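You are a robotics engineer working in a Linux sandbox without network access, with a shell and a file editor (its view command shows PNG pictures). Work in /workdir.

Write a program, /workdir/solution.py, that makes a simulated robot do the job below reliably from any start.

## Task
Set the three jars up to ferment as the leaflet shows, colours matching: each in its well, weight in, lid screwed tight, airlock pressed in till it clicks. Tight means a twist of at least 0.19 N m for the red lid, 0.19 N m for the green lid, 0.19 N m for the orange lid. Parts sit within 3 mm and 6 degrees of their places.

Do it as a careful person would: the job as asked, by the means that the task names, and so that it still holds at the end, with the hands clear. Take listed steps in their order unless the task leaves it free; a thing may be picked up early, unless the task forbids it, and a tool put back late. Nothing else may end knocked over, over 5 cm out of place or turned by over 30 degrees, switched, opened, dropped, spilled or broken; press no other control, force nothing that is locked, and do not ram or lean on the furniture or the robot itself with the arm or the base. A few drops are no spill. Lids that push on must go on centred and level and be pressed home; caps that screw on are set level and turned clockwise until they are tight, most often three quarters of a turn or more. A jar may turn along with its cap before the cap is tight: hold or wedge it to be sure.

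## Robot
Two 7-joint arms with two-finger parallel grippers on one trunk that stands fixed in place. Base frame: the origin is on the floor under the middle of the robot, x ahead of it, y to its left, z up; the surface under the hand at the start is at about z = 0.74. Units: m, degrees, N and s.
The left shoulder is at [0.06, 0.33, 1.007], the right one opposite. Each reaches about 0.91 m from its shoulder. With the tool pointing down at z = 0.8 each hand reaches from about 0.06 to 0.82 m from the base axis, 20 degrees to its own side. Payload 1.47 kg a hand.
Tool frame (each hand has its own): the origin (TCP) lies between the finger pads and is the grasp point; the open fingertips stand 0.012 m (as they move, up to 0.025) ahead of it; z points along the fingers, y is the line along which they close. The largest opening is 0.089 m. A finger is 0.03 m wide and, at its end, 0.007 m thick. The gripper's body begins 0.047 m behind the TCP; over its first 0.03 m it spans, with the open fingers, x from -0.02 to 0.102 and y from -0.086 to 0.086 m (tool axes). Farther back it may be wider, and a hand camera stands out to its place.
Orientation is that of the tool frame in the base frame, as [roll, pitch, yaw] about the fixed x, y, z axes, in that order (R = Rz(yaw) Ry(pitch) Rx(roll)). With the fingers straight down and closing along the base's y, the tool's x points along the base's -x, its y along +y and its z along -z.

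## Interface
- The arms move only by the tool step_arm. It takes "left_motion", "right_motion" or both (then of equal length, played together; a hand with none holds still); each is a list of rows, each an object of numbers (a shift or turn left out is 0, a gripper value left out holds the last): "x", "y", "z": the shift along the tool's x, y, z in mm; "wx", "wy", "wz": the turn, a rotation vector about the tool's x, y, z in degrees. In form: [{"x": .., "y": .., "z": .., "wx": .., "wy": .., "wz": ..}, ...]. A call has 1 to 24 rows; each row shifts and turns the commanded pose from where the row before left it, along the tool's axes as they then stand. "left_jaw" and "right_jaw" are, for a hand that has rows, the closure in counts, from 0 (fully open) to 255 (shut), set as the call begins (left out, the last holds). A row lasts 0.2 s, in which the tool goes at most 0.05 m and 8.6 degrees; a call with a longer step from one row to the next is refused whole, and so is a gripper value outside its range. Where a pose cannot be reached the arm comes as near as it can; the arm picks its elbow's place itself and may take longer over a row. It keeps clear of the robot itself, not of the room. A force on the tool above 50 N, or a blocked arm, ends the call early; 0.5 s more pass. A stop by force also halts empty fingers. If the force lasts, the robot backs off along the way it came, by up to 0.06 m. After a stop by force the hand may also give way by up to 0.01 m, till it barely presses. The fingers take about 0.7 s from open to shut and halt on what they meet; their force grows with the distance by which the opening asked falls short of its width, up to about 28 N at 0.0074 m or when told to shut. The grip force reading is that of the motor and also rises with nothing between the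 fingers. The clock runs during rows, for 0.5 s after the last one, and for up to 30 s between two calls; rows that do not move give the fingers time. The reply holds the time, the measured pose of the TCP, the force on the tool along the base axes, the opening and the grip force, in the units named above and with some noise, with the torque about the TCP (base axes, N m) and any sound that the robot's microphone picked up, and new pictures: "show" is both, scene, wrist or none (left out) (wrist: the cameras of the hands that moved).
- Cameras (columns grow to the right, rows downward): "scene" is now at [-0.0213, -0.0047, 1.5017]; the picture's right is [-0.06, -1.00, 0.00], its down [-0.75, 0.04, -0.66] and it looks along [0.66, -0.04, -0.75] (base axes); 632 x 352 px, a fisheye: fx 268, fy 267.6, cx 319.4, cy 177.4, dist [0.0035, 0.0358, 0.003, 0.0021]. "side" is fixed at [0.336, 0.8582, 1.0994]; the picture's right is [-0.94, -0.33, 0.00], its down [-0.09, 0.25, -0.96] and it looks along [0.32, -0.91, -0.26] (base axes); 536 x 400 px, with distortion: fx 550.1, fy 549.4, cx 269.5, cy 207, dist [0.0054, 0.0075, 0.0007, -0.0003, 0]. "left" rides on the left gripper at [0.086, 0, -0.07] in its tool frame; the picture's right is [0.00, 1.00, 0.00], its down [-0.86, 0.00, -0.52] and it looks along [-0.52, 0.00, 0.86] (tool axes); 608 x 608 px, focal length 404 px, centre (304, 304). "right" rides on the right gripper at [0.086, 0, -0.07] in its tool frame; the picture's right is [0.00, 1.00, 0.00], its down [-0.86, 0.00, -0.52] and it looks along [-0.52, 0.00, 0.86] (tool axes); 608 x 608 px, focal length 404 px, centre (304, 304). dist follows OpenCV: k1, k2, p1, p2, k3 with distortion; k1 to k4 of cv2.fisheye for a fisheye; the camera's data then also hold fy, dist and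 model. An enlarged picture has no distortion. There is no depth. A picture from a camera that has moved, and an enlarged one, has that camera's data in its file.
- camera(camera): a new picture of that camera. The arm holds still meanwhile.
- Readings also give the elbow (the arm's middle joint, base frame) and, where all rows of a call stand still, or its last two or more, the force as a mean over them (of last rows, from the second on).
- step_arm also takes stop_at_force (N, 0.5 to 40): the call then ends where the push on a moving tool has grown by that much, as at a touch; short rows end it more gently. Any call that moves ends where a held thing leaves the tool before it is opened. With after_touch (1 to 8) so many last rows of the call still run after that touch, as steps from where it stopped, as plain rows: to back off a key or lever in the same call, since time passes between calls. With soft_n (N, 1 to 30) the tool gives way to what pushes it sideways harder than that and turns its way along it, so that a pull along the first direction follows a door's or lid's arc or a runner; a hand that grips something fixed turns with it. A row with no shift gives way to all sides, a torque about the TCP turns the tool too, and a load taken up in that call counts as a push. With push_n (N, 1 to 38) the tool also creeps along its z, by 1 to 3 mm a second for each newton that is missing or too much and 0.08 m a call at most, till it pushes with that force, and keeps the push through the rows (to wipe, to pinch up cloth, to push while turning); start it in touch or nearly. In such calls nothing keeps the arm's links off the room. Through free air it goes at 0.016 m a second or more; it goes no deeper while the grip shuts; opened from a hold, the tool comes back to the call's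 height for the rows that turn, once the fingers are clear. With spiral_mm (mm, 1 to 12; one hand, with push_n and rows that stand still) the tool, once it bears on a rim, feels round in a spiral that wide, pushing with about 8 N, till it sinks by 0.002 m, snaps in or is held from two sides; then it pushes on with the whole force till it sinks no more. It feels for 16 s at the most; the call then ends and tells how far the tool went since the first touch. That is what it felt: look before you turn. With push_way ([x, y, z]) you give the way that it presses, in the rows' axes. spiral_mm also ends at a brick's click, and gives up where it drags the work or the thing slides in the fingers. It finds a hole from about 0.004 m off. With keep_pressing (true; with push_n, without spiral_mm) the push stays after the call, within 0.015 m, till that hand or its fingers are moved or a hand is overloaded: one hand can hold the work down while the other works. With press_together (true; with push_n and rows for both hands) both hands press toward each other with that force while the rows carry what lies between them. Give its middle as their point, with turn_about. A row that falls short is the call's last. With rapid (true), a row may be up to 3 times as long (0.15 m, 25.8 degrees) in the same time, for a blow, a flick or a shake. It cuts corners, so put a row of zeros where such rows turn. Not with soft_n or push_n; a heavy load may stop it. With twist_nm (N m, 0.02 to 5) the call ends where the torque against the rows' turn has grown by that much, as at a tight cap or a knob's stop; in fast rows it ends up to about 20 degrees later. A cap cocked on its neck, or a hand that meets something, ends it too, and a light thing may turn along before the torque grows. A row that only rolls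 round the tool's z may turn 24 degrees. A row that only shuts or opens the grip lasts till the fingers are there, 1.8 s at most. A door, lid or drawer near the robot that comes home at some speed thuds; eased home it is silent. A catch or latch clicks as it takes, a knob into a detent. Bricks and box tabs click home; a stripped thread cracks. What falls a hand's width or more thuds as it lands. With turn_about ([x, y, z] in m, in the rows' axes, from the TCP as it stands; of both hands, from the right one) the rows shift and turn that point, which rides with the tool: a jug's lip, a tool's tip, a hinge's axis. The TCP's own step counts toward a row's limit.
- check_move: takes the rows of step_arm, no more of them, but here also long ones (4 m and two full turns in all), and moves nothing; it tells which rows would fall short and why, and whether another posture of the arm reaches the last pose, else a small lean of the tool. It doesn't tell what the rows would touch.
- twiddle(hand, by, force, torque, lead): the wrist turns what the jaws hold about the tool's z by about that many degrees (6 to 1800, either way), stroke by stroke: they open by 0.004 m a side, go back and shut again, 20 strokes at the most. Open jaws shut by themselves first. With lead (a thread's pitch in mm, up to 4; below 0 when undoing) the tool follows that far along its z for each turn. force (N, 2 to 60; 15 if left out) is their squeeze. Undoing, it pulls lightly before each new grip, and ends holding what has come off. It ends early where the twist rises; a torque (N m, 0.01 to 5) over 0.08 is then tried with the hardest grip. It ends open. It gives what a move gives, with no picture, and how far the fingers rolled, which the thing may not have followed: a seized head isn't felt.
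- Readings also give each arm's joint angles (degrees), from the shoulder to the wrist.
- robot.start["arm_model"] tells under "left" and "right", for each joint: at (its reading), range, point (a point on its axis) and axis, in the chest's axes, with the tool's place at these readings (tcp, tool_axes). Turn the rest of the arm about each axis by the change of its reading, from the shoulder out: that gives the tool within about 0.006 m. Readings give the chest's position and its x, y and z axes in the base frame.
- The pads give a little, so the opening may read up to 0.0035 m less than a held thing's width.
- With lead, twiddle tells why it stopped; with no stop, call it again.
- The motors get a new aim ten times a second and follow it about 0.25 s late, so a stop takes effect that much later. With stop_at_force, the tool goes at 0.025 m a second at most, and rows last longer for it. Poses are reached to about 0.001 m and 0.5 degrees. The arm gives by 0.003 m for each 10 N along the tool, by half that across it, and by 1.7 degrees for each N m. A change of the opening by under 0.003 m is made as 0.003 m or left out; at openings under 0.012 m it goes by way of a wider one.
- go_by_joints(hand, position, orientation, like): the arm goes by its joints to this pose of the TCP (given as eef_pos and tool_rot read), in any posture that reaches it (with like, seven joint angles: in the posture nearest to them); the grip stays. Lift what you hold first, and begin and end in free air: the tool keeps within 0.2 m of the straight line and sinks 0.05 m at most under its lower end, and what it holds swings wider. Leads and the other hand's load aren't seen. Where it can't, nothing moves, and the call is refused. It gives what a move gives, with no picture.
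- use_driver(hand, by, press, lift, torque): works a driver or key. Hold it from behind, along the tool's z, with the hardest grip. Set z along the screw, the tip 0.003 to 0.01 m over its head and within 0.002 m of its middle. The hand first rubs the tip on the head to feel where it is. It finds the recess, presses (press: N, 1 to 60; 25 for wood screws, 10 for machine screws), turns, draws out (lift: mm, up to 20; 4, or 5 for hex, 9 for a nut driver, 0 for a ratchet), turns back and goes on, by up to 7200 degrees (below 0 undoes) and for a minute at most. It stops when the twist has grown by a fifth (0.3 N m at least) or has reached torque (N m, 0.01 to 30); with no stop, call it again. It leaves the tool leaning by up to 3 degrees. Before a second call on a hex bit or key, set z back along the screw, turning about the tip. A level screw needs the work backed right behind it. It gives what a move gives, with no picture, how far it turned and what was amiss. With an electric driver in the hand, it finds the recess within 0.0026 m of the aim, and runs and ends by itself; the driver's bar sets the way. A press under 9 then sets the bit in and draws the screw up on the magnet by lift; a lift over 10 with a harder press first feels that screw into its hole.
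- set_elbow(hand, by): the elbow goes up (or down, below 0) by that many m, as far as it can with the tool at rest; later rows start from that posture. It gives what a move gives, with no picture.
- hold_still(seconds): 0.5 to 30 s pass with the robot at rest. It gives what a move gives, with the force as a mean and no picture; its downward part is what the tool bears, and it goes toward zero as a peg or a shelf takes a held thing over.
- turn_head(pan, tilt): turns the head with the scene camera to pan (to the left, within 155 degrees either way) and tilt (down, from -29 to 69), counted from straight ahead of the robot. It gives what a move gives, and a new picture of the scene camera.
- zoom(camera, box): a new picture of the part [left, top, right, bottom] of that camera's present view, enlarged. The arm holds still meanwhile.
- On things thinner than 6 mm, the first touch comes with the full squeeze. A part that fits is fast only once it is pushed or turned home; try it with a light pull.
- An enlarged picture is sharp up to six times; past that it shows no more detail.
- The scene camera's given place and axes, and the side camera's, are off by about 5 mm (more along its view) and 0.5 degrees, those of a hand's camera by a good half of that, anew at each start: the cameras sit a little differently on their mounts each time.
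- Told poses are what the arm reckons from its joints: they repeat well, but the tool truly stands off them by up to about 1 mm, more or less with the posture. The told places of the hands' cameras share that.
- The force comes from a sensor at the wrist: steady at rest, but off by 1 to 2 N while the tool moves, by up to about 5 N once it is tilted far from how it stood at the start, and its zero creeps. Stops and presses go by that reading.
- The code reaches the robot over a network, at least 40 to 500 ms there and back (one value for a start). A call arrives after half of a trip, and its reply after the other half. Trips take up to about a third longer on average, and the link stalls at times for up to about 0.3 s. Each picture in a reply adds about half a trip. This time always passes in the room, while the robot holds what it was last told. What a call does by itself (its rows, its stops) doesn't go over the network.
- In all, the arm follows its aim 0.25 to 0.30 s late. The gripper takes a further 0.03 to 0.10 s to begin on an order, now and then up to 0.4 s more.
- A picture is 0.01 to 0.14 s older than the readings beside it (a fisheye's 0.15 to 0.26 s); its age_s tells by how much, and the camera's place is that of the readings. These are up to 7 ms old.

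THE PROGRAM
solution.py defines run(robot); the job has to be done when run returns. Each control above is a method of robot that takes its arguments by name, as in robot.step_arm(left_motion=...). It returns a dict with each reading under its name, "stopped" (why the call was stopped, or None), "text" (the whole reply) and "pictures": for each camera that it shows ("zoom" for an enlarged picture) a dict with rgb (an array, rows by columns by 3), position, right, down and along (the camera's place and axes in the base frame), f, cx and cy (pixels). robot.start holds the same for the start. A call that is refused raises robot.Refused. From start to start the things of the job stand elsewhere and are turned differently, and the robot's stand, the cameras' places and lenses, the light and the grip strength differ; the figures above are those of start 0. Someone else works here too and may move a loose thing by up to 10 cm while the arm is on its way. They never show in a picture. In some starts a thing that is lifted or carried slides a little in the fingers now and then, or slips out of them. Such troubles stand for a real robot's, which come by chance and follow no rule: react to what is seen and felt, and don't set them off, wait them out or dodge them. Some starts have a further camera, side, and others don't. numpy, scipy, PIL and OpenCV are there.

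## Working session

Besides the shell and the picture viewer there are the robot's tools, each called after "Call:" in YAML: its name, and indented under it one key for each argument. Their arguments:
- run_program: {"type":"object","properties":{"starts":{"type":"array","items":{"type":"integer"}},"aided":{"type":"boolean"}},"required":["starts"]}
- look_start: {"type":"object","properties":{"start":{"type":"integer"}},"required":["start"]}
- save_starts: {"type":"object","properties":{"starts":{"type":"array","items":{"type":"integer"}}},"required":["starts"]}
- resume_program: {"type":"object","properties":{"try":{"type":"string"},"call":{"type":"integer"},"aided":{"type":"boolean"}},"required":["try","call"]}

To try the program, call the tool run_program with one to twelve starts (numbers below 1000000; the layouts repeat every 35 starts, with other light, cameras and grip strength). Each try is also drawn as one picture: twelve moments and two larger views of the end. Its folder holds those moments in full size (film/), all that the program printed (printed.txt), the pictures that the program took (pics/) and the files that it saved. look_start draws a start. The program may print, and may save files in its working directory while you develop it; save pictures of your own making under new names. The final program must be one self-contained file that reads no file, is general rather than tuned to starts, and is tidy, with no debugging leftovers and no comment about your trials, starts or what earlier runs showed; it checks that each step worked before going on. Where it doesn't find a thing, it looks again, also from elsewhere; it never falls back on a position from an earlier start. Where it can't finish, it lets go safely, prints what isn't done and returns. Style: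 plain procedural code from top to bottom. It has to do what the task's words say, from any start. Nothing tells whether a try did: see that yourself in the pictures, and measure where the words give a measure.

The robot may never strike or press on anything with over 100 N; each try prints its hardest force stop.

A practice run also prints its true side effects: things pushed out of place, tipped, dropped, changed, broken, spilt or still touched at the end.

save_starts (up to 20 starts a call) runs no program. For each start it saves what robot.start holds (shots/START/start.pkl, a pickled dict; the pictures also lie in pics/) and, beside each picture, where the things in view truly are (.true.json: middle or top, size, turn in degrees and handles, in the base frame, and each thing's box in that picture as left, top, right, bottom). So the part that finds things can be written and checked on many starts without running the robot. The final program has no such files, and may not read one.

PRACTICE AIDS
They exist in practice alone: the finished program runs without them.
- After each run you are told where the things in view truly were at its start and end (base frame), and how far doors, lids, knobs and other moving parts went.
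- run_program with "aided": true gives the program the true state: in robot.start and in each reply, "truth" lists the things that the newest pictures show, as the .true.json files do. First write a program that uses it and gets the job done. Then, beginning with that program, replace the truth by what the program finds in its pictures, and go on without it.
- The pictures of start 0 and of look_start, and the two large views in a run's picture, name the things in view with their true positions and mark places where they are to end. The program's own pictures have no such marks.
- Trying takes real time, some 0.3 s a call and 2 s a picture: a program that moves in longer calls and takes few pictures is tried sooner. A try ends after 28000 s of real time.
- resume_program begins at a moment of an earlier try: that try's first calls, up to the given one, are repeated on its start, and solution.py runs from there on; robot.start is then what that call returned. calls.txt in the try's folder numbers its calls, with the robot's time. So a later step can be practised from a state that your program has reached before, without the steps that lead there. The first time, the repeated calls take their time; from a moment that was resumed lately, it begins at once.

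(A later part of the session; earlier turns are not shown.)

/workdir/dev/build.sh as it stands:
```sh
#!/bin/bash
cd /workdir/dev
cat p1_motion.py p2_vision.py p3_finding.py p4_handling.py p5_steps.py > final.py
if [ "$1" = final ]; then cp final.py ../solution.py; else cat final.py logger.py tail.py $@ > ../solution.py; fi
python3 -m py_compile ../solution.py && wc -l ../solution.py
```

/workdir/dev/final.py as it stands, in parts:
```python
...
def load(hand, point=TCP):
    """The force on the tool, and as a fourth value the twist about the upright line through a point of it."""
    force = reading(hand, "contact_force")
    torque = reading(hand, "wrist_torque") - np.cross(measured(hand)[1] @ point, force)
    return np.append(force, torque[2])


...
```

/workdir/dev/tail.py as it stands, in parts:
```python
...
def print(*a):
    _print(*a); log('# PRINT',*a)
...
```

Call:
run_program:
  starts: [20,21,22,23,24,25,26,27,28,29,30,31]

```text
start 20: the program ran to its end; ended at 1082 s after 595 calls; force stops 0; side effects: none; picture: runs/046_start20/film.png
truly, at the start (base frame, m): jar board middle [0.695, -0.044, 0.754], turned -90.0 degrees; beet jar middle [0.841, 0.244, 0.794], turned -74.0 degrees; glass weight middle [0.514, 0.3, 0.751], turned -57.0 degrees; bean jar middle [0.668, 0.325, 0.794], turned -101.0 degrees; glass weight middle [0.631, 0.24, 0.751], turned -110.0 degrees; carrot jar middle [0.847, 0.13, 0.794], turned -81.0 degrees; glass weight middle [0.501, 0.046, 0.751], turned -66.0 degrees; red lid middle [0.468, -0.347, 0.75], turned -79.0 degrees; red airlock middle [0.767, -0.358, 0.793], turned -91.0 degrees; green lid middle [0.624, -0.393, 0.75], turned -60.0 degrees; green airlock middle [0.766, -0.428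, 0.793], turned -91.0 degrees; orange lid middle [0.585, -0.152, 0.75], turned -111.0 degrees; orange airlock middle [0.769, -0.288, 0.793], turned -91.0 degrees; airlock stand middle [0.767, -0.358, 0.754], turned -91.0 degrees
truly, at the end (base frame, m): jar board middle [0.697, -0.043, 0.754], turned -90.0 degrees; beet jar middle [0.699, 0.062, 0.802], turned -100.0 degrees; glass weight middle [0.697, -0.043, 0.829], turned -95.0 degrees; bean jar middle [0.698, -0.043, 0.802], turned -131.0 degrees; glass weight middle [0.699, 0.062, 0.829], turned -122.0 degrees; carrot jar middle [0.697, -0.147, 0.802], turned -153.0 degrees; glass weight middle [0.698, -0.147, 0.829], turned -102.0 degrees; red lid middle [0.699, 0.062, 0.854], turned -90.0 degrees; red airlock middle [0.699, 0.062, 0.89], turned -2.0 degrees; green lid middle [0.698, -0.043, 0.854], turned -60.0 degrees; green airlock middle [0.698, -0.043, 0.89], turned -52.0 degrees; orange lid middle [0.697, -0.147, 0.854], turned 57.0 degrees; orange airlock middle [0.697, -0.147, 0.89], turned -77.0 degrees
All three jars are set up.

start 21: the program ran to its end; ended at 1094 s after 681 calls; force stops 0; side effects: none; picture: runs/046_start21/film.png
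truly, at the start (base frame, m): jar board middle [0.675, -0.04, 0.754], turned -92.0 degrees; beet jar middle [0.857, 0.284, 0.794], turned -50.0 degrees; glass weight middle [0.499, 0.301, 0.751], turned -63.0 degrees; bean jar middle [0.68, 0.343, 0.794], turned -81.0 degrees; glass weight middle [0.479, 0.215, 0.751], turned -71.0 degrees; carrot jar middle [0.858, 0.118, 0.794], turned -76.0 degrees; glass weight middle [0.5, 0.024, 0.751], turned -65.0 degrees; red lid middle [0.472, -0.395, 0.75], turned -124.0 degrees; red airlock middle [0.737, -0.34, 0.793], turned -99.0 degrees; green lid middle [0.474, -0.267, 0.75], turned -75.0 degrees; green airlock middle [0.726, -0.409, 0.793], turned -99.0 degrees; orange lid middle [0.635, -0.291, 0.75], turned -88.0 degrees; orange airlock middle [0.747, -0.27, 0.793], turned -99.0 degrees
truly, at the end (base frame, m): jar board middle [0.677, -0.039, 0.754], turned -92.0 degrees; beet jar middle [0.682, 0.066, 0.802], turned -82.0 degrees; glass weight middle [0.683, 0.064, 0.829], turned -96.0 degrees; bean jar middle [0.677, -0.038, 0.802], turned -118.0 degrees; glass weight middle [0.677, -0.038, 0.829], turned -112.0 degrees; carrot jar middle [0.674, -0.143, 0.802], turned -103.0 degrees; glass weight middle [0.675, -0.143, 0.829], turned -97.0 degrees; red lid middle [0.682, 0.066, 0.854], turned -126.0 degrees; red airlock middle [0.682, 0.066, 0.89], turned -126.0 degrees; green lid middle [0.677, -0.038, 0.854], turned -106.0 degrees; green airlock middle [0.677, -0.038, 0.89], turned -73.0 degrees; orange lid middle [0.674, -0.143, 0.854], turned -48.0 degrees; orange airlock middle [0.674, -0.143, 0.89], turned -82.0 degrees
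All three jars are set up.

start 22: the program ran to its end; ended at 1238 s after 633 calls; force stops 0; side effects: none; picture: runs/046_start22/film.png
truly, at the start (base frame, m): jar board middle [0.702, -0.063, 0.754], turned -91.0 degrees; beet jar middle [0.85, 0.29, 0.794], turned -80.0 degrees; glass weight middle [0.658, 0.282, 0.751], turned -73.0 degrees; bean jar middle [0.679, 0.375, 0.794], turned -75.0 degrees; glass weight middle [0.575, 0.274, 0.751], turned -56.0 degrees; carrot jar middle [0.836, 0.187, 0.794], turned -109.0 degrees; glass weight middle [0.583, 0.047, 0.751], turned -128.0 degrees; red lid middle [0.444, -0.402, 0.75], turned -70.0 degrees; red airlock middle [0.736, -0.354, 0.793], turned -107.0 degrees; green lid middle [0.523, -0.285, 0.75], turned -67.0 degrees; green airlock middle [0.716, -0.421, 0.793], turned -107.0 degrees; orange lid middle [0.546, -0.139, 0.75], turned -124.0 degrees; orange airlock middle [0.757, -0.287, 0.793], turned -107.0 degrees
truly, at the end (base frame, m): jar board middle [0.703, -0.062, 0.754], turned -91.0 degrees; beet jar middle [0.704, 0.044, 0.802], turned -110.0 degrees; glass weight middle [0.704, 0.045, 0.829], turned -103.0 degrees; bean jar middle [0.704, -0.062, 0.802], turned -112.0 degrees; glass weight middle [0.703, -0.063, 0.829], turned -139.0 degrees; carrot jar middle [0.702, -0.166, 0.802], turned -177.0 degrees; glass weight middle [0.703, -0.165, 0.829], turned -160.0 degrees; red lid middle [0.704, 0.044, 0.854], turned -72.0 degrees; red airlock middle [0.704, 0.044, 0.89], turned -118.0 degrees; green lid middle [0.704, -0.062, 0.854], turned -88.0 degrees; green airlock middle [0.704, -0.062, 0.89], turned -70.0 degrees; orange lid middle [0.702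, -0.166, 0.854], turned -165.0 degrees; orange airlock middle [0.702, -0.166, 0.89], turned -78.0 degrees
All three jars are set up.

start 23: the program ran to its end; ended at 1006 s after 590 calls; force stops 0; side effects: none; picture: runs/046_start23/film.png
truly, at the start (base frame, m): jar board middle [0.711, -0.046, 0.754], turned -90.0 degrees; beet jar middle [0.87, 0.169, 0.794], turned -42.0 degrees; glass weight middle [0.602, 0.341, 0.751], turned -105.0 degrees; bean jar middle [0.725, 0.422, 0.794], turned -80.0 degrees; glass weight middle [0.498, 0.126, 0.751], turned -99.0 degrees; carrot jar middle [0.663, 0.208, 0.794], turned -127.0 degrees; glass weight middle [0.56, 0.033, 0.751], turned -73.0 degrees; red lid middle [0.483, -0.341, 0.75], turned -101.0 degrees; red airlock middle [0.745, -0.387, 0.793], turned -93.0 degrees; green lid middle [0.646, -0.366, 0.75], turned -89.0 degrees; green airlock middle [0.741, -0.456, 0.793], turned -93.0 degrees; orange lid middle [0.601, -0.217, 0.75], turned -64.0 degrees; orange airlock middle [0.749, -0.317, 0.793], turned -93.0 degrees; airlock stand middle [0.745, -0.387, 0.754], turned -93.0 degrees
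truly, at the end (base frame, m): jar board middle [0.713, -0.046, 0.754], turned -90.0 degrees; beet jar middle [0.712, 0.06, 0.802], turned -68.0 degrees; glass weight middle [0.711, 0.061, 0.829], turned -173.0 degrees; bean jar middle [0.713, -0.045, 0.802], turned -134.0 degrees; glass weight middle [0.714, -0.044, 0.829], turned -129.0 degrees; carrot jar middle [0.714, -0.15, 0.802], turned -151.0 degrees; glass weight middle [0.715, -0.149, 0.829], turned -103.0 degrees; red lid middle [0.712, 0.06, 0.854], turned -131.0 degrees; red airlock middle [0.712, 0.06, 0.89], turned -2.0 degrees; green lid middle [0.713, -0.045, 0.854], turned -141.0 degrees; green airlock middle [0.713, -0.045, 0.89], turned -55.0 degrees; orange lid middle [0.714, -0.15, 0.854], turned -74.0 degrees; orange airlock middle [0.714, -0.15, 0.89], turned -85.0 degrees
The red weight: the fingers did not close on it.
The orange weight: it slipped out of the fingers.
All three jars are set up.

start 24: the program ran to its end; ended at 1151 s after 545 calls; force stops 0; side effects: none; picture: runs/046_start24/film.png
truly, at the start (base frame, m): jar board middle [0.685, -0.05, 0.754], turned -90.0 degrees; beet jar middle [0.821, 0.291, 0.794], turned -70.0 degrees; glass weight middle [0.539, 0.292, 0.751], turned -99.0 degrees; bean jar middle [0.689, 0.302, 0.794], turned -97.0 degrees; glass weight middle [0.544, 0.224, 0.751], turned -117.0 degrees; carrot jar middle [0.83, 0.137, 0.794], turned -118.0 degrees; glass weight middle [0.663, 0.187, 0.751], turned -93.0 degrees; red lid middle [0.55, -0.455, 0.75], turned -78.0 degrees; red airlock middle [0.724, -0.338, 0.793], turned -100.0 degrees; green lid middle [0.492, -0.296, 0.75], turned -58.0 degrees; green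 airlock middle [0.712, -0.407, 0.793], turned -100.0 degrees; orange lid middle [0.602, -0.265, 0.75], turned -80.0 degrees; orange airlock middle [0.737, -0.269, 0.793], turned -100.0 degrees; airlock stand middle [0.724, -0.338, 0.754], turned -100.0 degrees
truly, at the end (base frame, m): jar board middle [0.686, -0.049, 0.754], turned -90.0 degrees; beet jar middle [0.687, 0.057, 0.802], turned -104.0 degrees; glass weight middle [0.687, -0.047, 0.829], turned -147.0 degrees; bean jar middle [0.687, -0.048, 0.802], turned -132.0 degrees; glass weight middle [0.687, -0.154, 0.829], turned -152.0 degrees; carrot jar middle [0.687, -0.154, 0.802], turned -140.0 degrees; glass weight middle [0.686, 0.057, 0.829], turned -96.0 degrees; red lid middle [0.687, 0.057, 0.854], turned -81.0 degrees; red airlock middle [0.687, 0.057, 0.89], turned -111.0 degrees; green lid middle [0.687, -0.048, 0.854], turned -75.0 degrees; green airlock middle [0.687, -0.048, 0.89], turned -76.0 degrees; orange lid middle [0.687, -0.154, 0.854], turned -120.0 degrees; orange airlock middle [0.687, -0.154, 0.89], turned -54.0 degrees
All three jars are set up.

start 25: the program ran to its end; ended at 1018 s after 545 calls; force stops 0; side effects: none; picture: runs/046_start25/film.png
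truly, at the start (base frame, m): jar board middle [0.701, -0.047, 0.754], turned -91.0 degrees; beet jar middle [0.88, 0.267, 0.794], turned -75.0 degrees; glass weight middle [0.627, 0.3, 0.751], turned -82.0 degrees; bean jar middle [0.641, 0.402, 0.794], turned -86.0 degrees; glass weight middle [0.454, 0.178, 0.751], turned -87.0 degrees; carrot jar middle [0.675, 0.206, 0.794], turned -127.0 degrees; glass weight middle [0.579, 0.044, 0.751], turned -53.0 degrees; red lid middle [0.464, -0.384, 0.75], turned -101.0 degrees; red airlock middle [0.77, -0.343, 0.793], turned -100.0 degrees; green lid middle [0.559, -0.366, 0.75], turned -71.0 degrees; green airlock middle [0.758, -0.412, 0.793], turned -100.0 degrees; orange lid middle [0.592, -0.144, 0.75], turned -114.0 degrees; orange airlock middle [0.781, -0.274, 0.793], turned -100.0 degrees
truly, at the end (base frame, m): jar board middle [0.703, -0.046, 0.754], turned -91.0 degrees; beet jar middle [0.705, 0.06, 0.802], turned -104.0 degrees; glass weight middle [0.704, 0.06, 0.829], turned -110.0 degrees; bean jar middle [0.704, -0.046, 0.802], turned -121.0 degrees; glass weight middle [0.704, -0.045, 0.829], turned -113.0 degrees; carrot jar middle [0.701, -0.15, 0.802], turned -154.0 degrees; glass weight middle [0.702, -0.15, 0.829], turned -104.0 degrees; red lid middle [0.705, 0.06, 0.854], turned -99.0 degrees; red airlock middle [0.705, 0.06, 0.89], turned -128.0 degrees; green lid middle [0.704, -0.046, 0.854], turned -91.0 degrees; green airlock middle [0.704, -0.046, 0.89], turned -76.0 degrees; orange lid middle [0.701, -0.15, 0.854], turned 51.0 degrees; orange airlock middle [0.701, -0.15, 0.89], turned -84.0 degrees
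All three jars are set up.

start 26: the program ran to its end; ended at 1157 s after 592 calls; force stops 0; side effects: none; picture: runs/046_start26/film.png
truly, at the start (base frame, m): jar board middle [0.703, -0.063, 0.754], turned -89.0 degrees; beet jar middle [0.67, 0.287, 0.794], turned -107.0 degrees; glass weight middle [0.478, 0.238, 0.751], turned -57.0 degrees; bean jar middle [0.604, 0.392, 0.794], turned -54.0 degrees; glass weight middle [0.493, 0.166, 0.751], turned -87.0 degrees; carrot jar middle [0.726, 0.185, 0.794], turned -93.0 degrees; glass weight middle [0.593, 0.14, 0.751], turned -52.0 degrees; red lid middle [0.64, -0.47, 0.75], turned -77.0 degrees; red airlock middle [0.74, -0.378, 0.793], turned -86.0 degrees; green lid middle [0.522, -0.35, 0.75], turned -128.0 degrees; green airlock middle [0.745, -0.448, 0.793], turned -86.0 degrees; orange lid middle [0.488, -0.161, 0.75], turned -92.0 degrees; orange airlock middle [0.735, -0.308, 0.793], turned -86.0 degrees; airlock stand middle [0.74, -0.378, 0.754], turned -86.0 degrees; leaflet middle [0.954, -0.357, 0.873], turned -105.0 degrees
truly, at the end (base frame, m): jar board middle [0.704, -0.062, 0.754], turned -90.0 degrees; beet jar middle [0.705, 0.043, 0.802], turned -136.0 degrees; glass weight middle [0.705, -0.061, 0.829], turned -103.0 degrees; bean jar middle [0.705, -0.061, 0.802], turned -90.0 degrees; glass weight middle [0.705, -0.164, 0.829], turned -124.0 degrees; carrot jar middle [0.705, -0.166, 0.802], turned -104.0 degrees; glass weight middle [0.704, 0.043, 0.829], turned -65.0 degrees; red lid middle [0.705, 0.043, 0.854], turned -58.0 degrees; red airlock middle [0.705, 0.043, 0.89], turned 4.0 degrees; green lid middle [0.705, -0.061, 0.854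], turned -152.0 degrees; green airlock middle [0.705, -0.061, 0.89], turned -48.0 degrees; orange lid middle [0.705, -0.166, 0.854], turned -131.0 degrees; orange airlock middle [0.705, -0.166, 0.89], turned -71.0 degrees
The orange weight: it slipped out of the fingers.
All three jars are set up.

start 27: the program ran to its end; ended at 1089 s after 601 calls; force stops 0; side effects: none; picture: runs/046_start27/film.png
truly, at the start (base frame, m): jar board middle [0.715, -0.059, 0.754], turned -93.0 degrees; beet jar middle [0.874, 0.158, 0.794], turned -87.0 degrees; glass weight middle [0.711, 0.349, 0.751], turned -65.0 degrees; bean jar middle [0.62, 0.396, 0.794], turned -70.0 degrees; glass weight middle [0.633, 0.234, 0.751], turned -104.0 degrees; carrot jar middle [0.712, 0.229, 0.794], turned -82.0 degrees; glass weight middle [0.536, 0.145, 0.751], turned -61.0 degrees; red lid middle [0.502, -0.319, 0.75], turned -115.0 degrees; red airlock middle [0.757, -0.354, 0.793], turned -78.0 degrees; green lid middle [0.646, -0.372, 0.75], turned -74.0 degrees; green airlock middle [0.771, -0.422, 0.793], turned -78.0 degrees; orange lid middle [0.514, -0.118, 0.75], turned -81.0 degrees; orange airlock middle [0.743, -0.285, 0.793], turned -78.0 degrees
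truly, at the end (base frame, m): jar board middle [0.716, -0.058, 0.754], turned -93.0 degrees; beet jar middle [0.722, 0.048, 0.802], turned -106.0 degrees; glass weight middle [0.721, 0.047, 0.829], turned -98.0 degrees; bean jar middle [0.716, -0.057, 0.802], turned -109.0 degrees; glass weight middle [0.717, -0.057, 0.829], turned -152.0 degrees; carrot jar middle [0.711, -0.162, 0.802], turned -105.0 degrees; glass weight middle [0.71, -0.162, 0.829], turned -92.0 degrees; red lid middle [0.722, 0.048, 0.854], turned -132.0 degrees; red airlock middle [0.722, 0.048, 0.89], turned -4.0 degrees; green lid middle [0.716, -0.057, 0.854], turned -97.0 degrees; green airlock middle [0.716, -0.057, 0.89], turned -56.0 degrees; orange lid middle [0.711, -0.162, 0.854], turned -138.0 degrees; orange airlock middle [0.711, -0.162, 0.89], turned -34.0 degrees
The green lid: the fingers did not close on it.
All three jars are set up.

start 28: the program ran to its end; ended at 894 s after 521 calls; force stops 0; side effects: none; picture: runs/046_start28/film.png
truly, at the start (base frame, m): jar board middle [0.685, -0.05, 0.754], turned -90.0 degrees; beet jar middle [0.7, 0.279, 0.794], turned -106.0 degrees; glass weight middle [0.509, 0.28, 0.751], turned -72.0 degrees; bean jar middle [0.626, 0.386, 0.794], turned -75.0 degrees; glass weight middle [0.486, 0.113, 0.751], turned -127.0 degrees; carrot jar middle [0.853, 0.169, 0.794], turned -132.0 degrees; glass weight middle [0.578, 0.125, 0.751], turned -112.0 degrees; red lid middle [0.475, -0.334, 0.75], turned -71.0 degrees; red airlock middle [0.7, -0.402, 0.793], turned -84.0 degrees; green lid middle [0.572, -0.327, 0.75], turned -93.0 degrees; green airlock middle [0.708, -0.472, 0.793], turned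 -84.0 degrees; orange lid middle [0.496, -0.147, 0.75], turned -116.0 degrees; orange airlock middle [0.692, -0.333, 0.793], turned -84.0 degrees; airlock stand middle [0.7, -0.402, 0.754], turned -84.0 degrees; leaflet middle [0.918, -0.352, 0.873], turned -91.0 degrees
truly, at the end (base frame, m): jar board middle [0.686, -0.049, 0.754], turned -90.0 degrees; beet jar middle [0.687, 0.057, 0.802], turned -126.0 degrees; glass weight middle [0.688, 0.058, 0.829], turned -92.0 degrees; bean jar middle [0.687, -0.048, 0.802], turned -110.0 degrees; glass weight middle [0.685, -0.153, 0.829], turned -154.0 degrees; carrot jar middle [0.686, -0.153, 0.802], turned -152.0 degrees; glass weight middle [0.687, -0.047, 0.829], turned -107.0 degrees; red lid middle [0.687, 0.057, 0.854], turned -79.0 degrees; red airlock middle [0.687, 0.057, 0.89], turned 8.0 degrees; green lid middle [0.687, -0.048, 0.854], turned -145.0 degrees; green airlock middle [0.687, -0.048, 0.89], turned -44.0 degrees; orange lid middle [0.686, -0.153, 0.854], turned -169.0 degrees; orange airlock middle [0.686, -0.153, 0.89], turned -67.0 degrees; airlock stand middle [0.7, -0.402, 0.754], turned -84.0 degrees
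All three jars are set up.

start 29: the program ran to its end; ended at 1084 s after 660 calls; force stops 0; side effects: none; picture: runs/046_start29/film.png
truly, at the start (base frame, m): jar board middle [0.685, -0.05, 0.754], turned -90.0 degrees; beet jar middle [0.831, 0.158, 0.794], turned -62.0 degrees; glass weight middle [0.457, 0.218, 0.751], turned -104.0 degrees; bean jar middle [0.796, 0.376, 0.794], turned -108.0 degrees; glass weight middle [0.599, 0.245, 0.751], turned -82.0 degrees; carrot jar middle [0.687, 0.196, 0.794], turned -110.0 degrees; glass weight middle [0.578, 0.059, 0.751], turned -84.0 degrees; red lid middle [0.531, -0.456, 0.75], turned -60.0 degrees; red airlock middle [0.761, -0.367, 0.793], turned -91.0 degrees; green lid middle [0.526, -0.254, 0.75], turned -112.0 degrees; green airlock middle [0.76, -0.437, 0.793], turned -91.0 degrees; orange lid middle [0.652, -0.278, 0.75], turned -78.0 degrees; orange airlock middle [0.762, -0.297, 0.793], turned -91.0 degrees; airlock stand middle [0.761, -0.367, 0.754], turned -91.0 degrees; leaflet middle [0.912, -0.302, 0.873], turned -88.0 degrees
truly, at the end (base frame, m): jar board middle [0.686, -0.049, 0.754], turned -90.0 degrees; beet jar middle [0.687, 0.056, 0.802], turned -76.0 degrees; glass weight middle [0.688, -0.049, 0.829], turned -144.0 degrees; bean jar middle [0.687, -0.049, 0.802], turned -143.0 degrees; glass weight middle [0.686, 0.055, 0.829], turned -95.0 degrees; carrot jar middle [0.687, -0.154, 0.802], turned -134.0 degrees; glass weight middle [0.687, -0.154, 0.829], turned -116.0 degrees; red lid middle [0.687, 0.056, 0.854], turned -66.0 degrees; red airlock middle [0.687, 0.056, 0.89], turned -2.0 degrees; green lid middle [0.687, -0.049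, 0.854], turned -148.0 degrees; green airlock middle [0.687, -0.049, 0.89], turned -43.0 degrees; orange lid middle [0.687, -0.154, 0.854], turned -29.0 degrees; orange airlock middle [0.687, -0.154, 0.89], turned -16.0 degrees
The red lid: it slipped out of the fingers.
All three jars are set up.

start 30: the program ran to its end; ended at 1197 s after 587 calls; force stops 0; side effects: none; picture: runs/046_start30/film.png
truly, at the start (base frame, m): jar board middle [0.719, -0.059, 0.754], turned -89.0 degrees; beet jar middle [0.881, 0.156, 0.794], turned -119.0 degrees; glass weight middle [0.651, 0.234, 0.751], turned -53.0 degrees; bean jar middle [0.831, 0.35, 0.794], turned -129.0 degrees; glass weight middle [0.571, 0.272, 0.751], turned -89.0 degrees; carrot jar middle [0.749, 0.215, 0.794], turned -80.0 degrees; glass weight middle [0.593, 0.126, 0.751], turned -119.0 degrees; red lid middle [0.637, -0.45, 0.75], turned -107.0 degrees; red airlock middle [0.731, -0.348, 0.793], turned -92.0 degrees; green lid middle [0.59, -0.342, 0.75], turned -78.0 degrees; green airlock middle [0.729, -0.418, 0.793], turned -92.0 degrees; orange lid middle [0.541, -0.194, 0.75], turned -99.0 degrees; orange airlock middle [0.733, -0.278, 0.793], turned -92.0 degrees; airlock stand middle [0.731, -0.348, 0.754], turned -92.0 degrees
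truly, at the end (base frame, m): jar board middle [0.72, -0.058, 0.754], turned -89.0 degrees; beet jar middle [0.719, 0.048, 0.802], turned -132.0 degrees; glass weight middle [0.718, 0.048, 0.829], turned -67.0 degrees; bean jar middle [0.72, -0.057, 0.802], turned -166.0 degrees; glass weight middle [0.72, -0.057, 0.829], turned -136.0 degrees; carrot jar middle [0.721, -0.162, 0.802], turned -103.0 degrees; glass weight middle [0.721, -0.161, 0.829], turned -142.0 degrees; red lid middle [0.719, 0.048, 0.854], turned -105.0 degrees; red airlock middle [0.719, 0.048, 0.89], turned -2.0 degrees; green lid middle [0.72, -0.057, 0.854], turned -103.0 degrees; green airlock middle [0.72, -0.057, 0.89], turned -69.0 degrees; orange lid middle [0.721, -0.162, 0.854], turned -139.0 degrees; orange airlock middle [0.721, -0.162, 0.89], turned -123.0 degrees
The orange weight: it is no longer there.
All three jars are set up.

start 31: the program ran to its end; ended at 1037 s after 611 calls; force stops 0; side effects: none; picture: runs/046_start31/film.png
truly, at the start (base frame, m): jar board middle [0.716, -0.053, 0.754], turned -87.0 degrees; beet jar middle [0.83, 0.276, 0.794], turned -73.0 degrees; glass weight middle [0.465, 0.292, 0.751], turned -112.0 degrees; bean jar middle [0.677, 0.325, 0.794], turned -64.0 degrees; glass weight middle [0.453, 0.121, 0.751], turned -72.0 degrees; carrot jar middle [0.839, 0.072, 0.794], turned -85.0 degrees; glass weight middle [0.527, 0.087, 0.751], turned -59.0 degrees; red lid middle [0.542, -0.429, 0.75], turned -119.0 degrees; red airlock middle [0.738, -0.344, 0.793], turned -83.0 degrees; green lid middle [0.482, -0.231, 0.75], turned -119.0 degrees; green airlock middle [0.746, -0.413, 0.793], turned -83.0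 degrees; orange lid middle [0.59, -0.131, 0.75], turned -82.0 degrees; orange airlock middle [0.729, -0.274, 0.793], turned -83.0 degrees
truly, at the end (base frame, m): jar board middle [0.717, -0.051, 0.754], turned -87.0 degrees; beet jar middle [0.711, 0.054, 0.802], turned -97.0 degrees; glass weight middle [0.711, 0.055, 0.829], turned -139.0 degrees; bean jar middle [0.718, -0.05, 0.802], turned -96.0 degrees; glass weight middle [0.723, -0.156, 0.829], turned -98.0 degrees; carrot jar middle [0.723, -0.156, 0.802], turned -101.0 degrees; glass weight middle [0.718, -0.05, 0.829], turned -83.0 degrees; red lid middle [0.711, 0.054, 0.854], turned -119.0 degrees; red airlock middle [0.711, 0.054, 0.89], turned 8.0 degrees; green lid middle [0.718, -0.05, 0.854], turned -151.0 degrees; green airlock middle [0.718, -0.05, 0.89], turned -59.0 degrees; orange lid middle [0.723, -0.156, 0.854], turned -135.0 degrees; orange airlock middle [0.723, -0.156, 0.89], turned -99.0 degrees
All three jars are set up.
```

```bash
cd /workdir; cmp solution.py dev/final.py && echo same; ls runs/046_start23; ls runs/046_start23/film | head -20; ls runs/046_start23/pics | wc -l; head -c 900 runs/046_start23/calls.txt; echo; sed -n '300,303p' runs/046_start23/calls.txt | cut -c1-300
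```

```text
same
calls.txt
film
film.png
pics
printed.txt
solution.py
00_0s.png
01_50s.png
02_80s.png
03_123s.png
04_178s.png
05_248s.png
06_310s.png
07_429s.png
08_598s.png
09_779s.png
10_866s.png
11_1006s.png
196
1 3.9 s go_by_joints
2 7.8 s go_by_joints
3 9.1 s turn_head
4 9.3 s zoom
5 9.5 s zoom
6 24.7 s step_arm
7 24.8 s camera
8 29.5 s step_arm
9 29.6 s camera
10 33.4 s step_arm
11 33.6 s camera
12 37.4 s step_arm
13 37.5 s camera
14 43.0 s step_arm
15 43.1 s camera
16 46.9 s step_arm
17 50.4 s step_arm
18 50.5 s camera
19 54.3 s step_arm
20 54.4 s camera
21 58.2 s step_arm
22 58.4 s camera
23 62.2 s step_arm
24 62.5 s camera
25 67.3 s step_arm
26 67.4 s camera
27 70.7 s step_arm
28 70.8 s camera
29 73.2 s step_arm
30 75.3 s step_arm
31 75.5 s camera
32 76.4 s step_arm
33 80.0 s step_arm
34 81.7 s step_arm
35 84.3 s step_arm
36 84.4 s camera
37 90.6 s step_arm
38 92.4 s step_arm
39 92.5 s camera
40 94.2 s step_arm
41 98.7 s step_arm
42 99.8 s step_arm
43 100.9 s step_arm
44 102.0 s step_arm
45 103.0 s step_arm
46 104.7 s step_arm
47 106.5 s step_arm
48 107.7 s step_arm
49 107.8 s camera
50 11
300 544.5 s camera
301 546.1 s step_arm
302 547.6 s step_arm
303 548.5 s step_arm
```

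View /workdir/runs/046_start23/film.png

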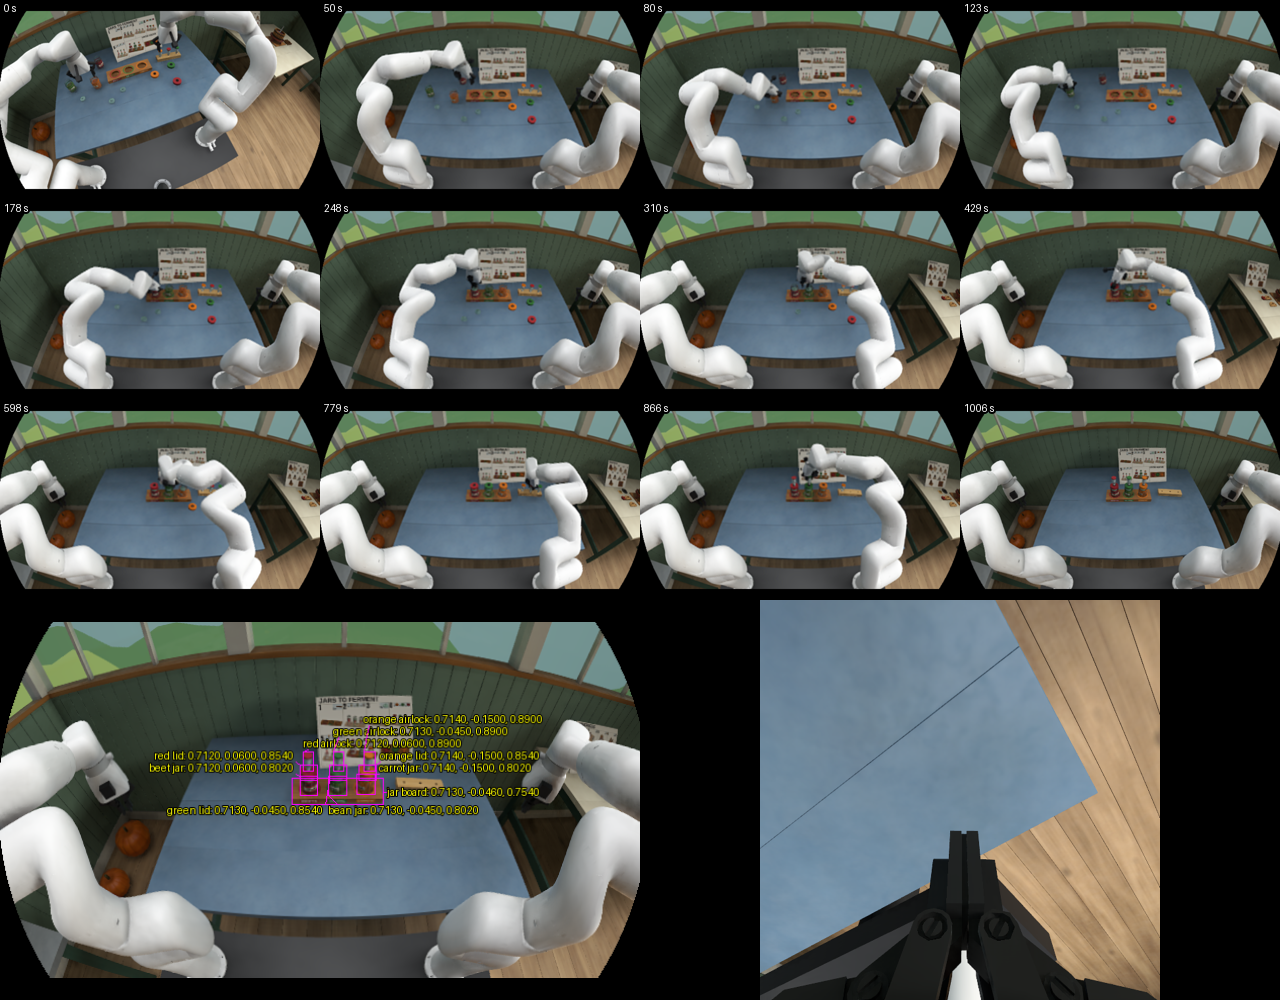

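```bash
cd /workdir/dev; cat > t51.py <<'E'
import sys,glob,numpy as np
from PIL import Image,ImageDraw
runs=sorted(glob.glob(f'/workdir/runs/{sys.argv[1]}_start*'))
tiles=[]
for d in runs:
    im=Image.open(sorted(glob.glob(d+'/film/*.png'))[-1]).convert('RGB'); w,h=im.size
    t=im.crop((int(.40*w),int(.18*h),int(.76*w),int(.62*h))).resize((400,274),Image.LANCZOS)
    ImageDraw.Draw(t).text((4,4),d.split('_')[-1],fill='yellow'); tiles.append(t)
M=Image.new('RGB',(1600,274*((len(tiles)+3)//4)))
for k,t in enumerate(tiles): M.paste(t,(400*(k%4),274*(k//4)))
M.save('/workdir/dev/ends_'+sys.argv[1]+'.png')
E
python3 t51.py 046
python3 - <<'E'
import numpy as np
# board x,y,yaw; jars (beet,bean,carrot); weights in the same jar order: the printed end places, in mm
D={20:((697,-43,-90),[(699,62),(698,-43),(697,-147)],[(699,62),(697,-43),(698,-147)]),
21:((677,-39,-92),[(682,66),(677,-38),(674,-143)],[(683,64),(677,-38),(675,-143)]),
22:((703,-62,-91),[(704,44),(704,-62),(702,-166)],[(704,45),(703,-63),(703,-165)]),
23:((713,-46,-90),[(712,60),(713,-45),(714,-150)],[(711,61),(714,-44),(715,-149)]),
24:((686,-49,-90),[(687,57),(687,-48),(687,-154)],[(686,57),(687,-47),(687,-154)]),
25:((703,-46,-91),[(705,60),(704,-46),(701,-150)],[(704,60),(704,-45),(702,-150)]),
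26:((704,-62,-90),[(705,43),(705,-61),(705,-166)],[(704,43),(705,-61),(705,-164)]),
27:((716,-58,-93),[(722,48),(716,-57),(711,-162)],[(721,47),(717,-57),(710,-162)]),
28:((686,-49,-90),[(687,57),(687,-48),(686,-153)],[(688,58),(687,-47),(685,-153)]),
29:((686,-49,-90),[(687,56),(687,-49),(687,-154)],[(686,55),(688,-49),(687,-154)]),
30:((720,-58,-89),[(719,48),(720,-57),(721,-162)],[(718,48),(720,-57),(721,-161)]),
31:((717,-51,-87),[(711,54),(718,-50),(723,-156)],[(711,55),(718,-50),(723,-156)])}
for s,(b,J,W) in D.items():
    u=np.array([np.cos(np.radians(b[2])),np.sin(np.radians(b[2]))]); wells=np.array([b[:2]+k*105*u for k in (-1,0,1)])
    print(s,'jar-well',np.hypot(*(J-wells).T).round(1),'weight-jar',np.hypot(*(np.array(W)-J).T).round(1))
E
```

```text
20 jar-well [2. 1. 1.] weight-jar [0. 1. 1.]
21 jar-well [1.3 1.  1.1] weight-jar [2.2 0.  1. ]
22 jar-well [1.3 1.  1.3] weight-jar [1.  1.4 1.4]
23 jar-well [1.4 1.  1.4] weight-jar [1.4 1.4 1.4]
24 jar-well [1.4 1.4 1. ] weight-jar [1. 1. 0.]
25 jar-well [1. 1. 1.] weight-jar [1. 1. 1.]
26 jar-well [1.  1.4 1.4] weight-jar [1. 0. 2.]
27 jar-well [1.3 1.  1. ] weight-jar [1.4 1.  1. ]
28 jar-well [1.4 1.4 1. ] weight-jar [1.4 1.  1. ]
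29 jar-well [1. 1. 1.] weight-jar [1.4 1.  0. ]
30 jar-well [1.3 1.  1.3] weight-jar [1. 0. 1.]
31 jar-well [0.5 1.4 0.5] weight-jar [1. 0. 0.]
```

View /workdir/dev/ends_046.png

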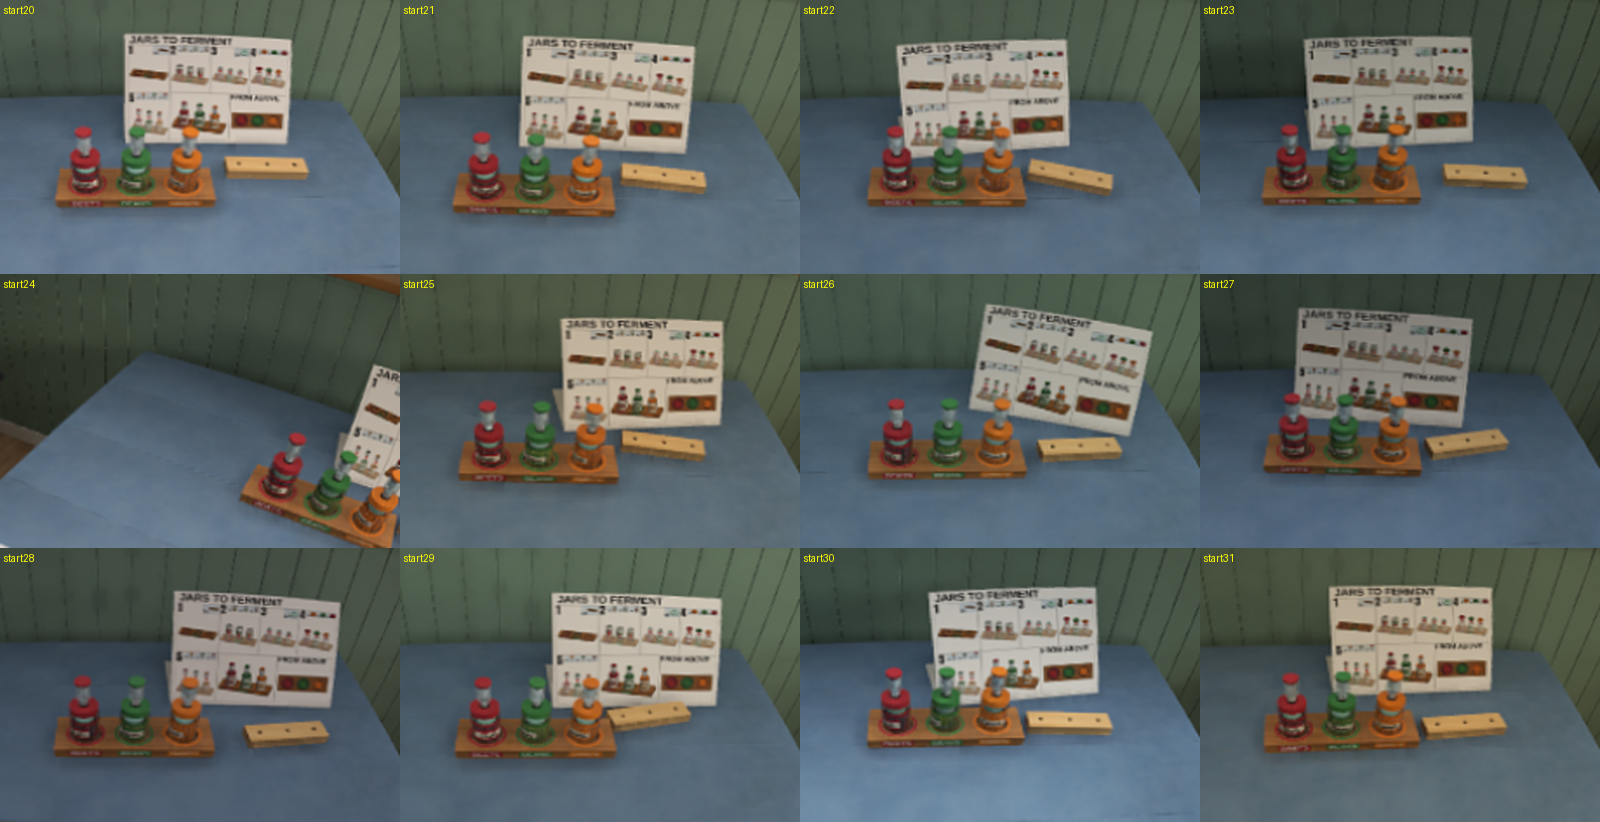

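```bash
cd /workdir/dev; python3 - <<'E'
import glob
from PIL import Image,ImageDraw
fs=sorted(glob.glob('/workdir/runs/046_start29/film/*.png'))
M=Image.new('RGB',(1600,822))
for k,f in enumerate(fs):
    im=Image.open(f).convert('RGB'); w,h=im.size
    t=im.crop((int(.42*w),int(.25*h),int(.80*w),int(.71*h))).resize((400,274),Image.LANCZOS)
    ImageDraw.Draw(t).text((4,4),f.split('/')[-1],fill='yellow'); M.paste(t,(400*(k%4),274*(k//4)))
M.save('film29.png')
E
ls ../runs/046_start29/pics | grep png | tr '\n' ' '
```

```text
000_left.png 000_right.png 000_scene.png 000_side.png 004_scene.png 005_zoom.png 006_zoom.png 009_right.png 011_right.png 014_right.png 016_right.png 019_right.png 023_left.png 025_left.png 028_left.png 030_left.png 033_left.png 035_left.png 039_left.png 045_left.png 049_left.png 060_left.png 062_left.png 065_left.png 068_left.png 074_left.png 079_left.png 089_left.png 092_left.png 094_left.png 097_left.png 103_left.png 106_left.png 116_left.png 120_left.png 122_left.png 126_left.png 131_left.png 136_left.png 144_left.png 156_left.png 160_right.png 162_right.png 165_right.png 171_right.png 175_right.png 183_right.png 185_right.png 187_right.png 191_right.png 196_right.png 201_right.png 208_right.png 220_right.png 224_right.png 226_right.png 229_right.png 239_right.png 241_right.png 245_right.png 250_right.png 256_right.png 308_right.png 310_right.png 312_right.png 316_right.png 321_right.png 325_right.png 379_right.png 381_right.png 383_right.png 387_right.png 392_right.png 397_right.png 446_right.png 450_right.png 452_right.png 455_right.png 460_right.png 465_right.png 477_right.png 506_right.png 508_right.png 510_scene.png 511_zoom.png 512_zoom.png 514_right.png 516_right.png 518_right.png 521_right.png 526_right.png 530_right.png 558_right.png 581_right.png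 583_right.png 585_right.png 588_right.png 593_right.png 598_right.png 627_right.png 647_right.png 649_right.png 653_left.png 655_scene.png 656_zoom.png 657_zoom.png 659_right.png 662_right.png 667_right.png 671_right.png 690_right.png 712_right.png 
```

View /workdir/dev/film29.png

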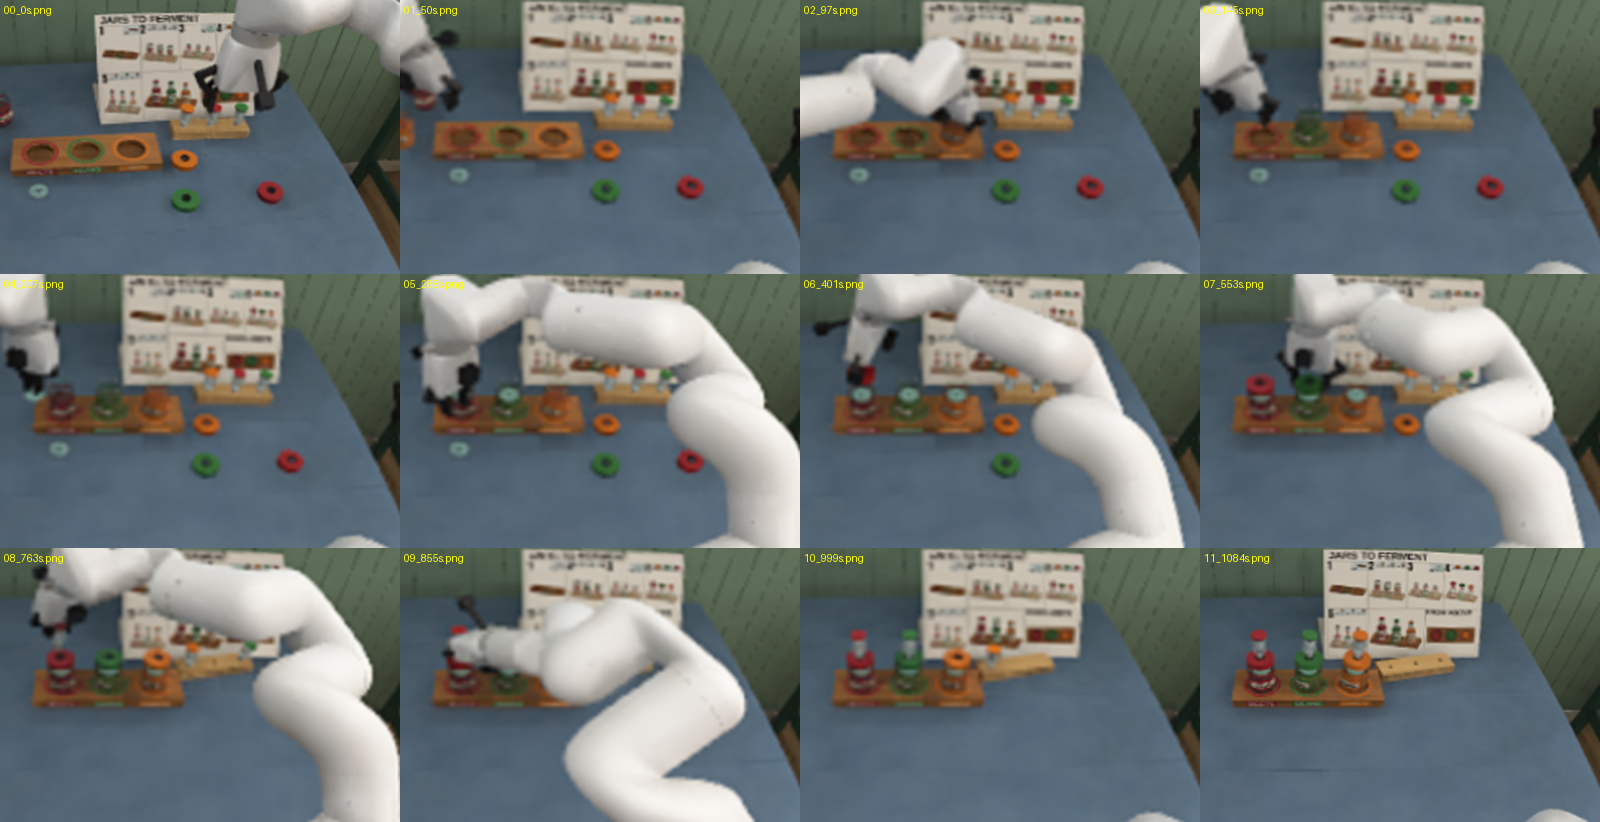

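```bash
cd /workdir/dev; python3 - <<'E'
import json
from PIL import Image,ImageDraw
names='446_right 450_right 452_right 455_right 460_right 477_right 506_right 508_right 512_zoom 514_right 516_right 518_right'.split()
M=Image.new('RGB',(1520,1140))
for k,n in enumerate(names):
    t=Image.open(f'/workdir/runs/046_start29/pics/{n}.png').convert('RGB'); t.thumbnail((380,380))
    j=json.load(open(f'/workdir/runs/046_start29/pics/{n}.json'))
    ImageDraw.Draw(t).text((4,4),n+' '+str([round(v,3) for v in j.get('position',j.get('pos',[]))]),fill='yellow'); M.paste(t,(380*(k%4),380*(k//4)))
M.save('hand29.png')
E
```

```text
(no output)
```

View /workdir/dev/hand29.png

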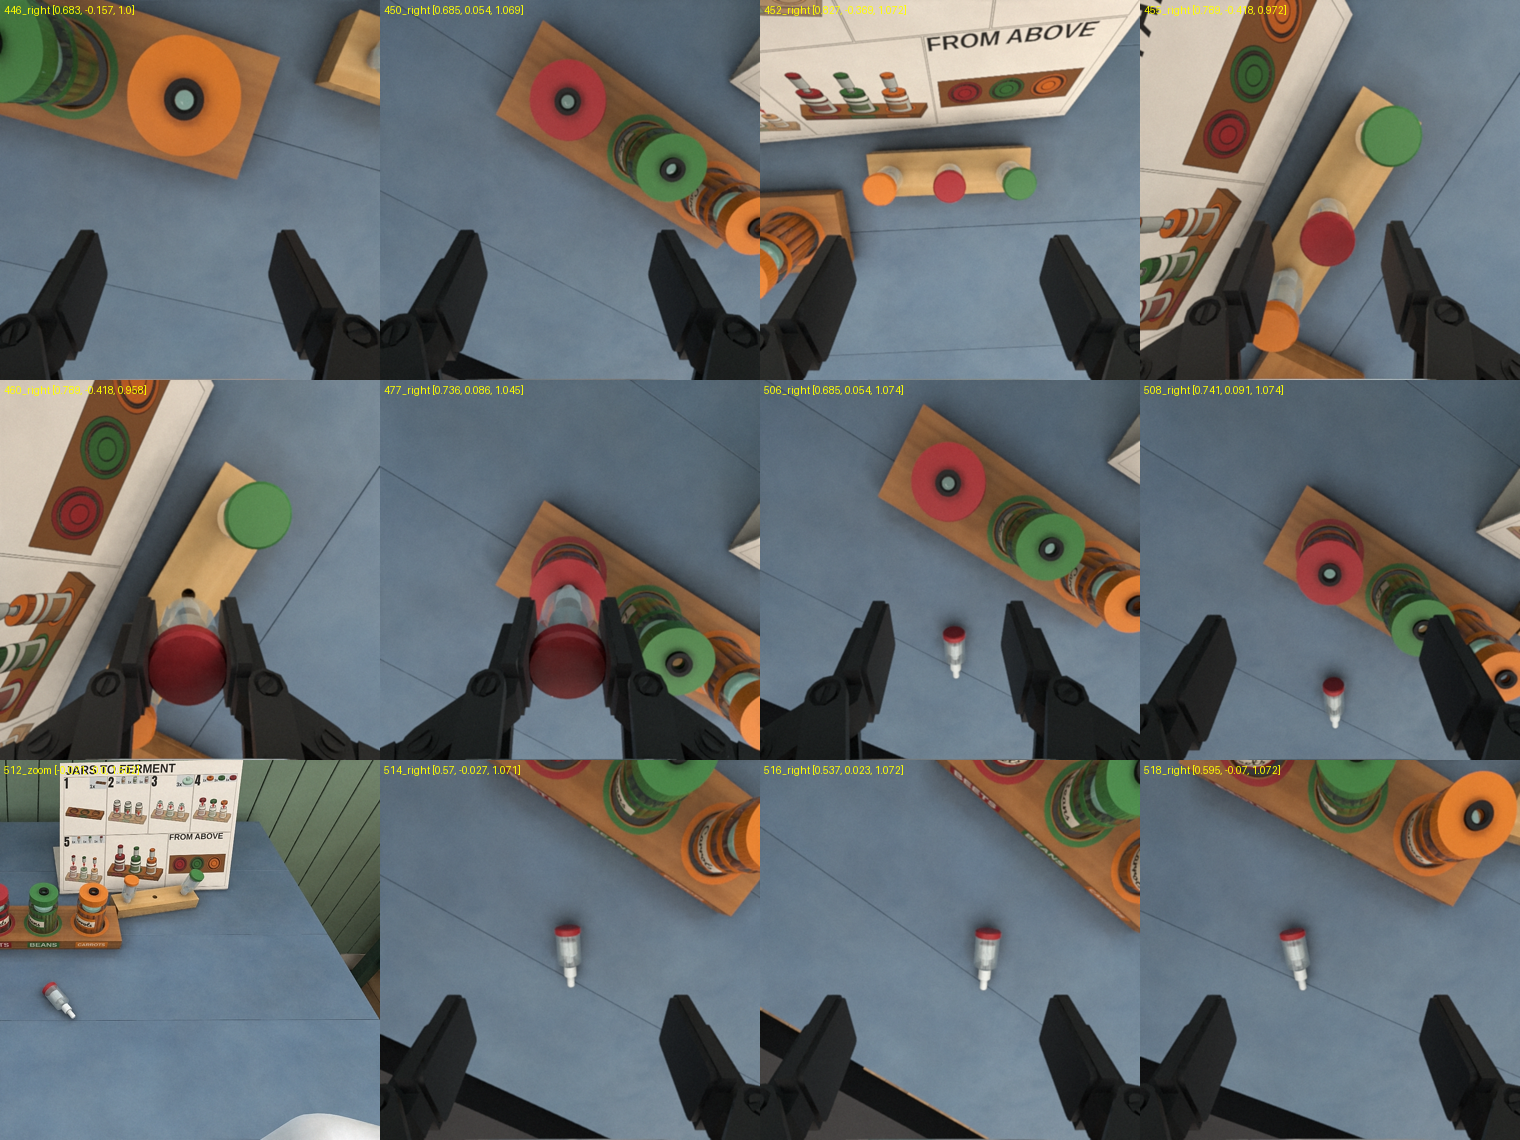

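```bash
cd /workdir/dev; ./build.sh
```

```text
1616 ../solution.py
```

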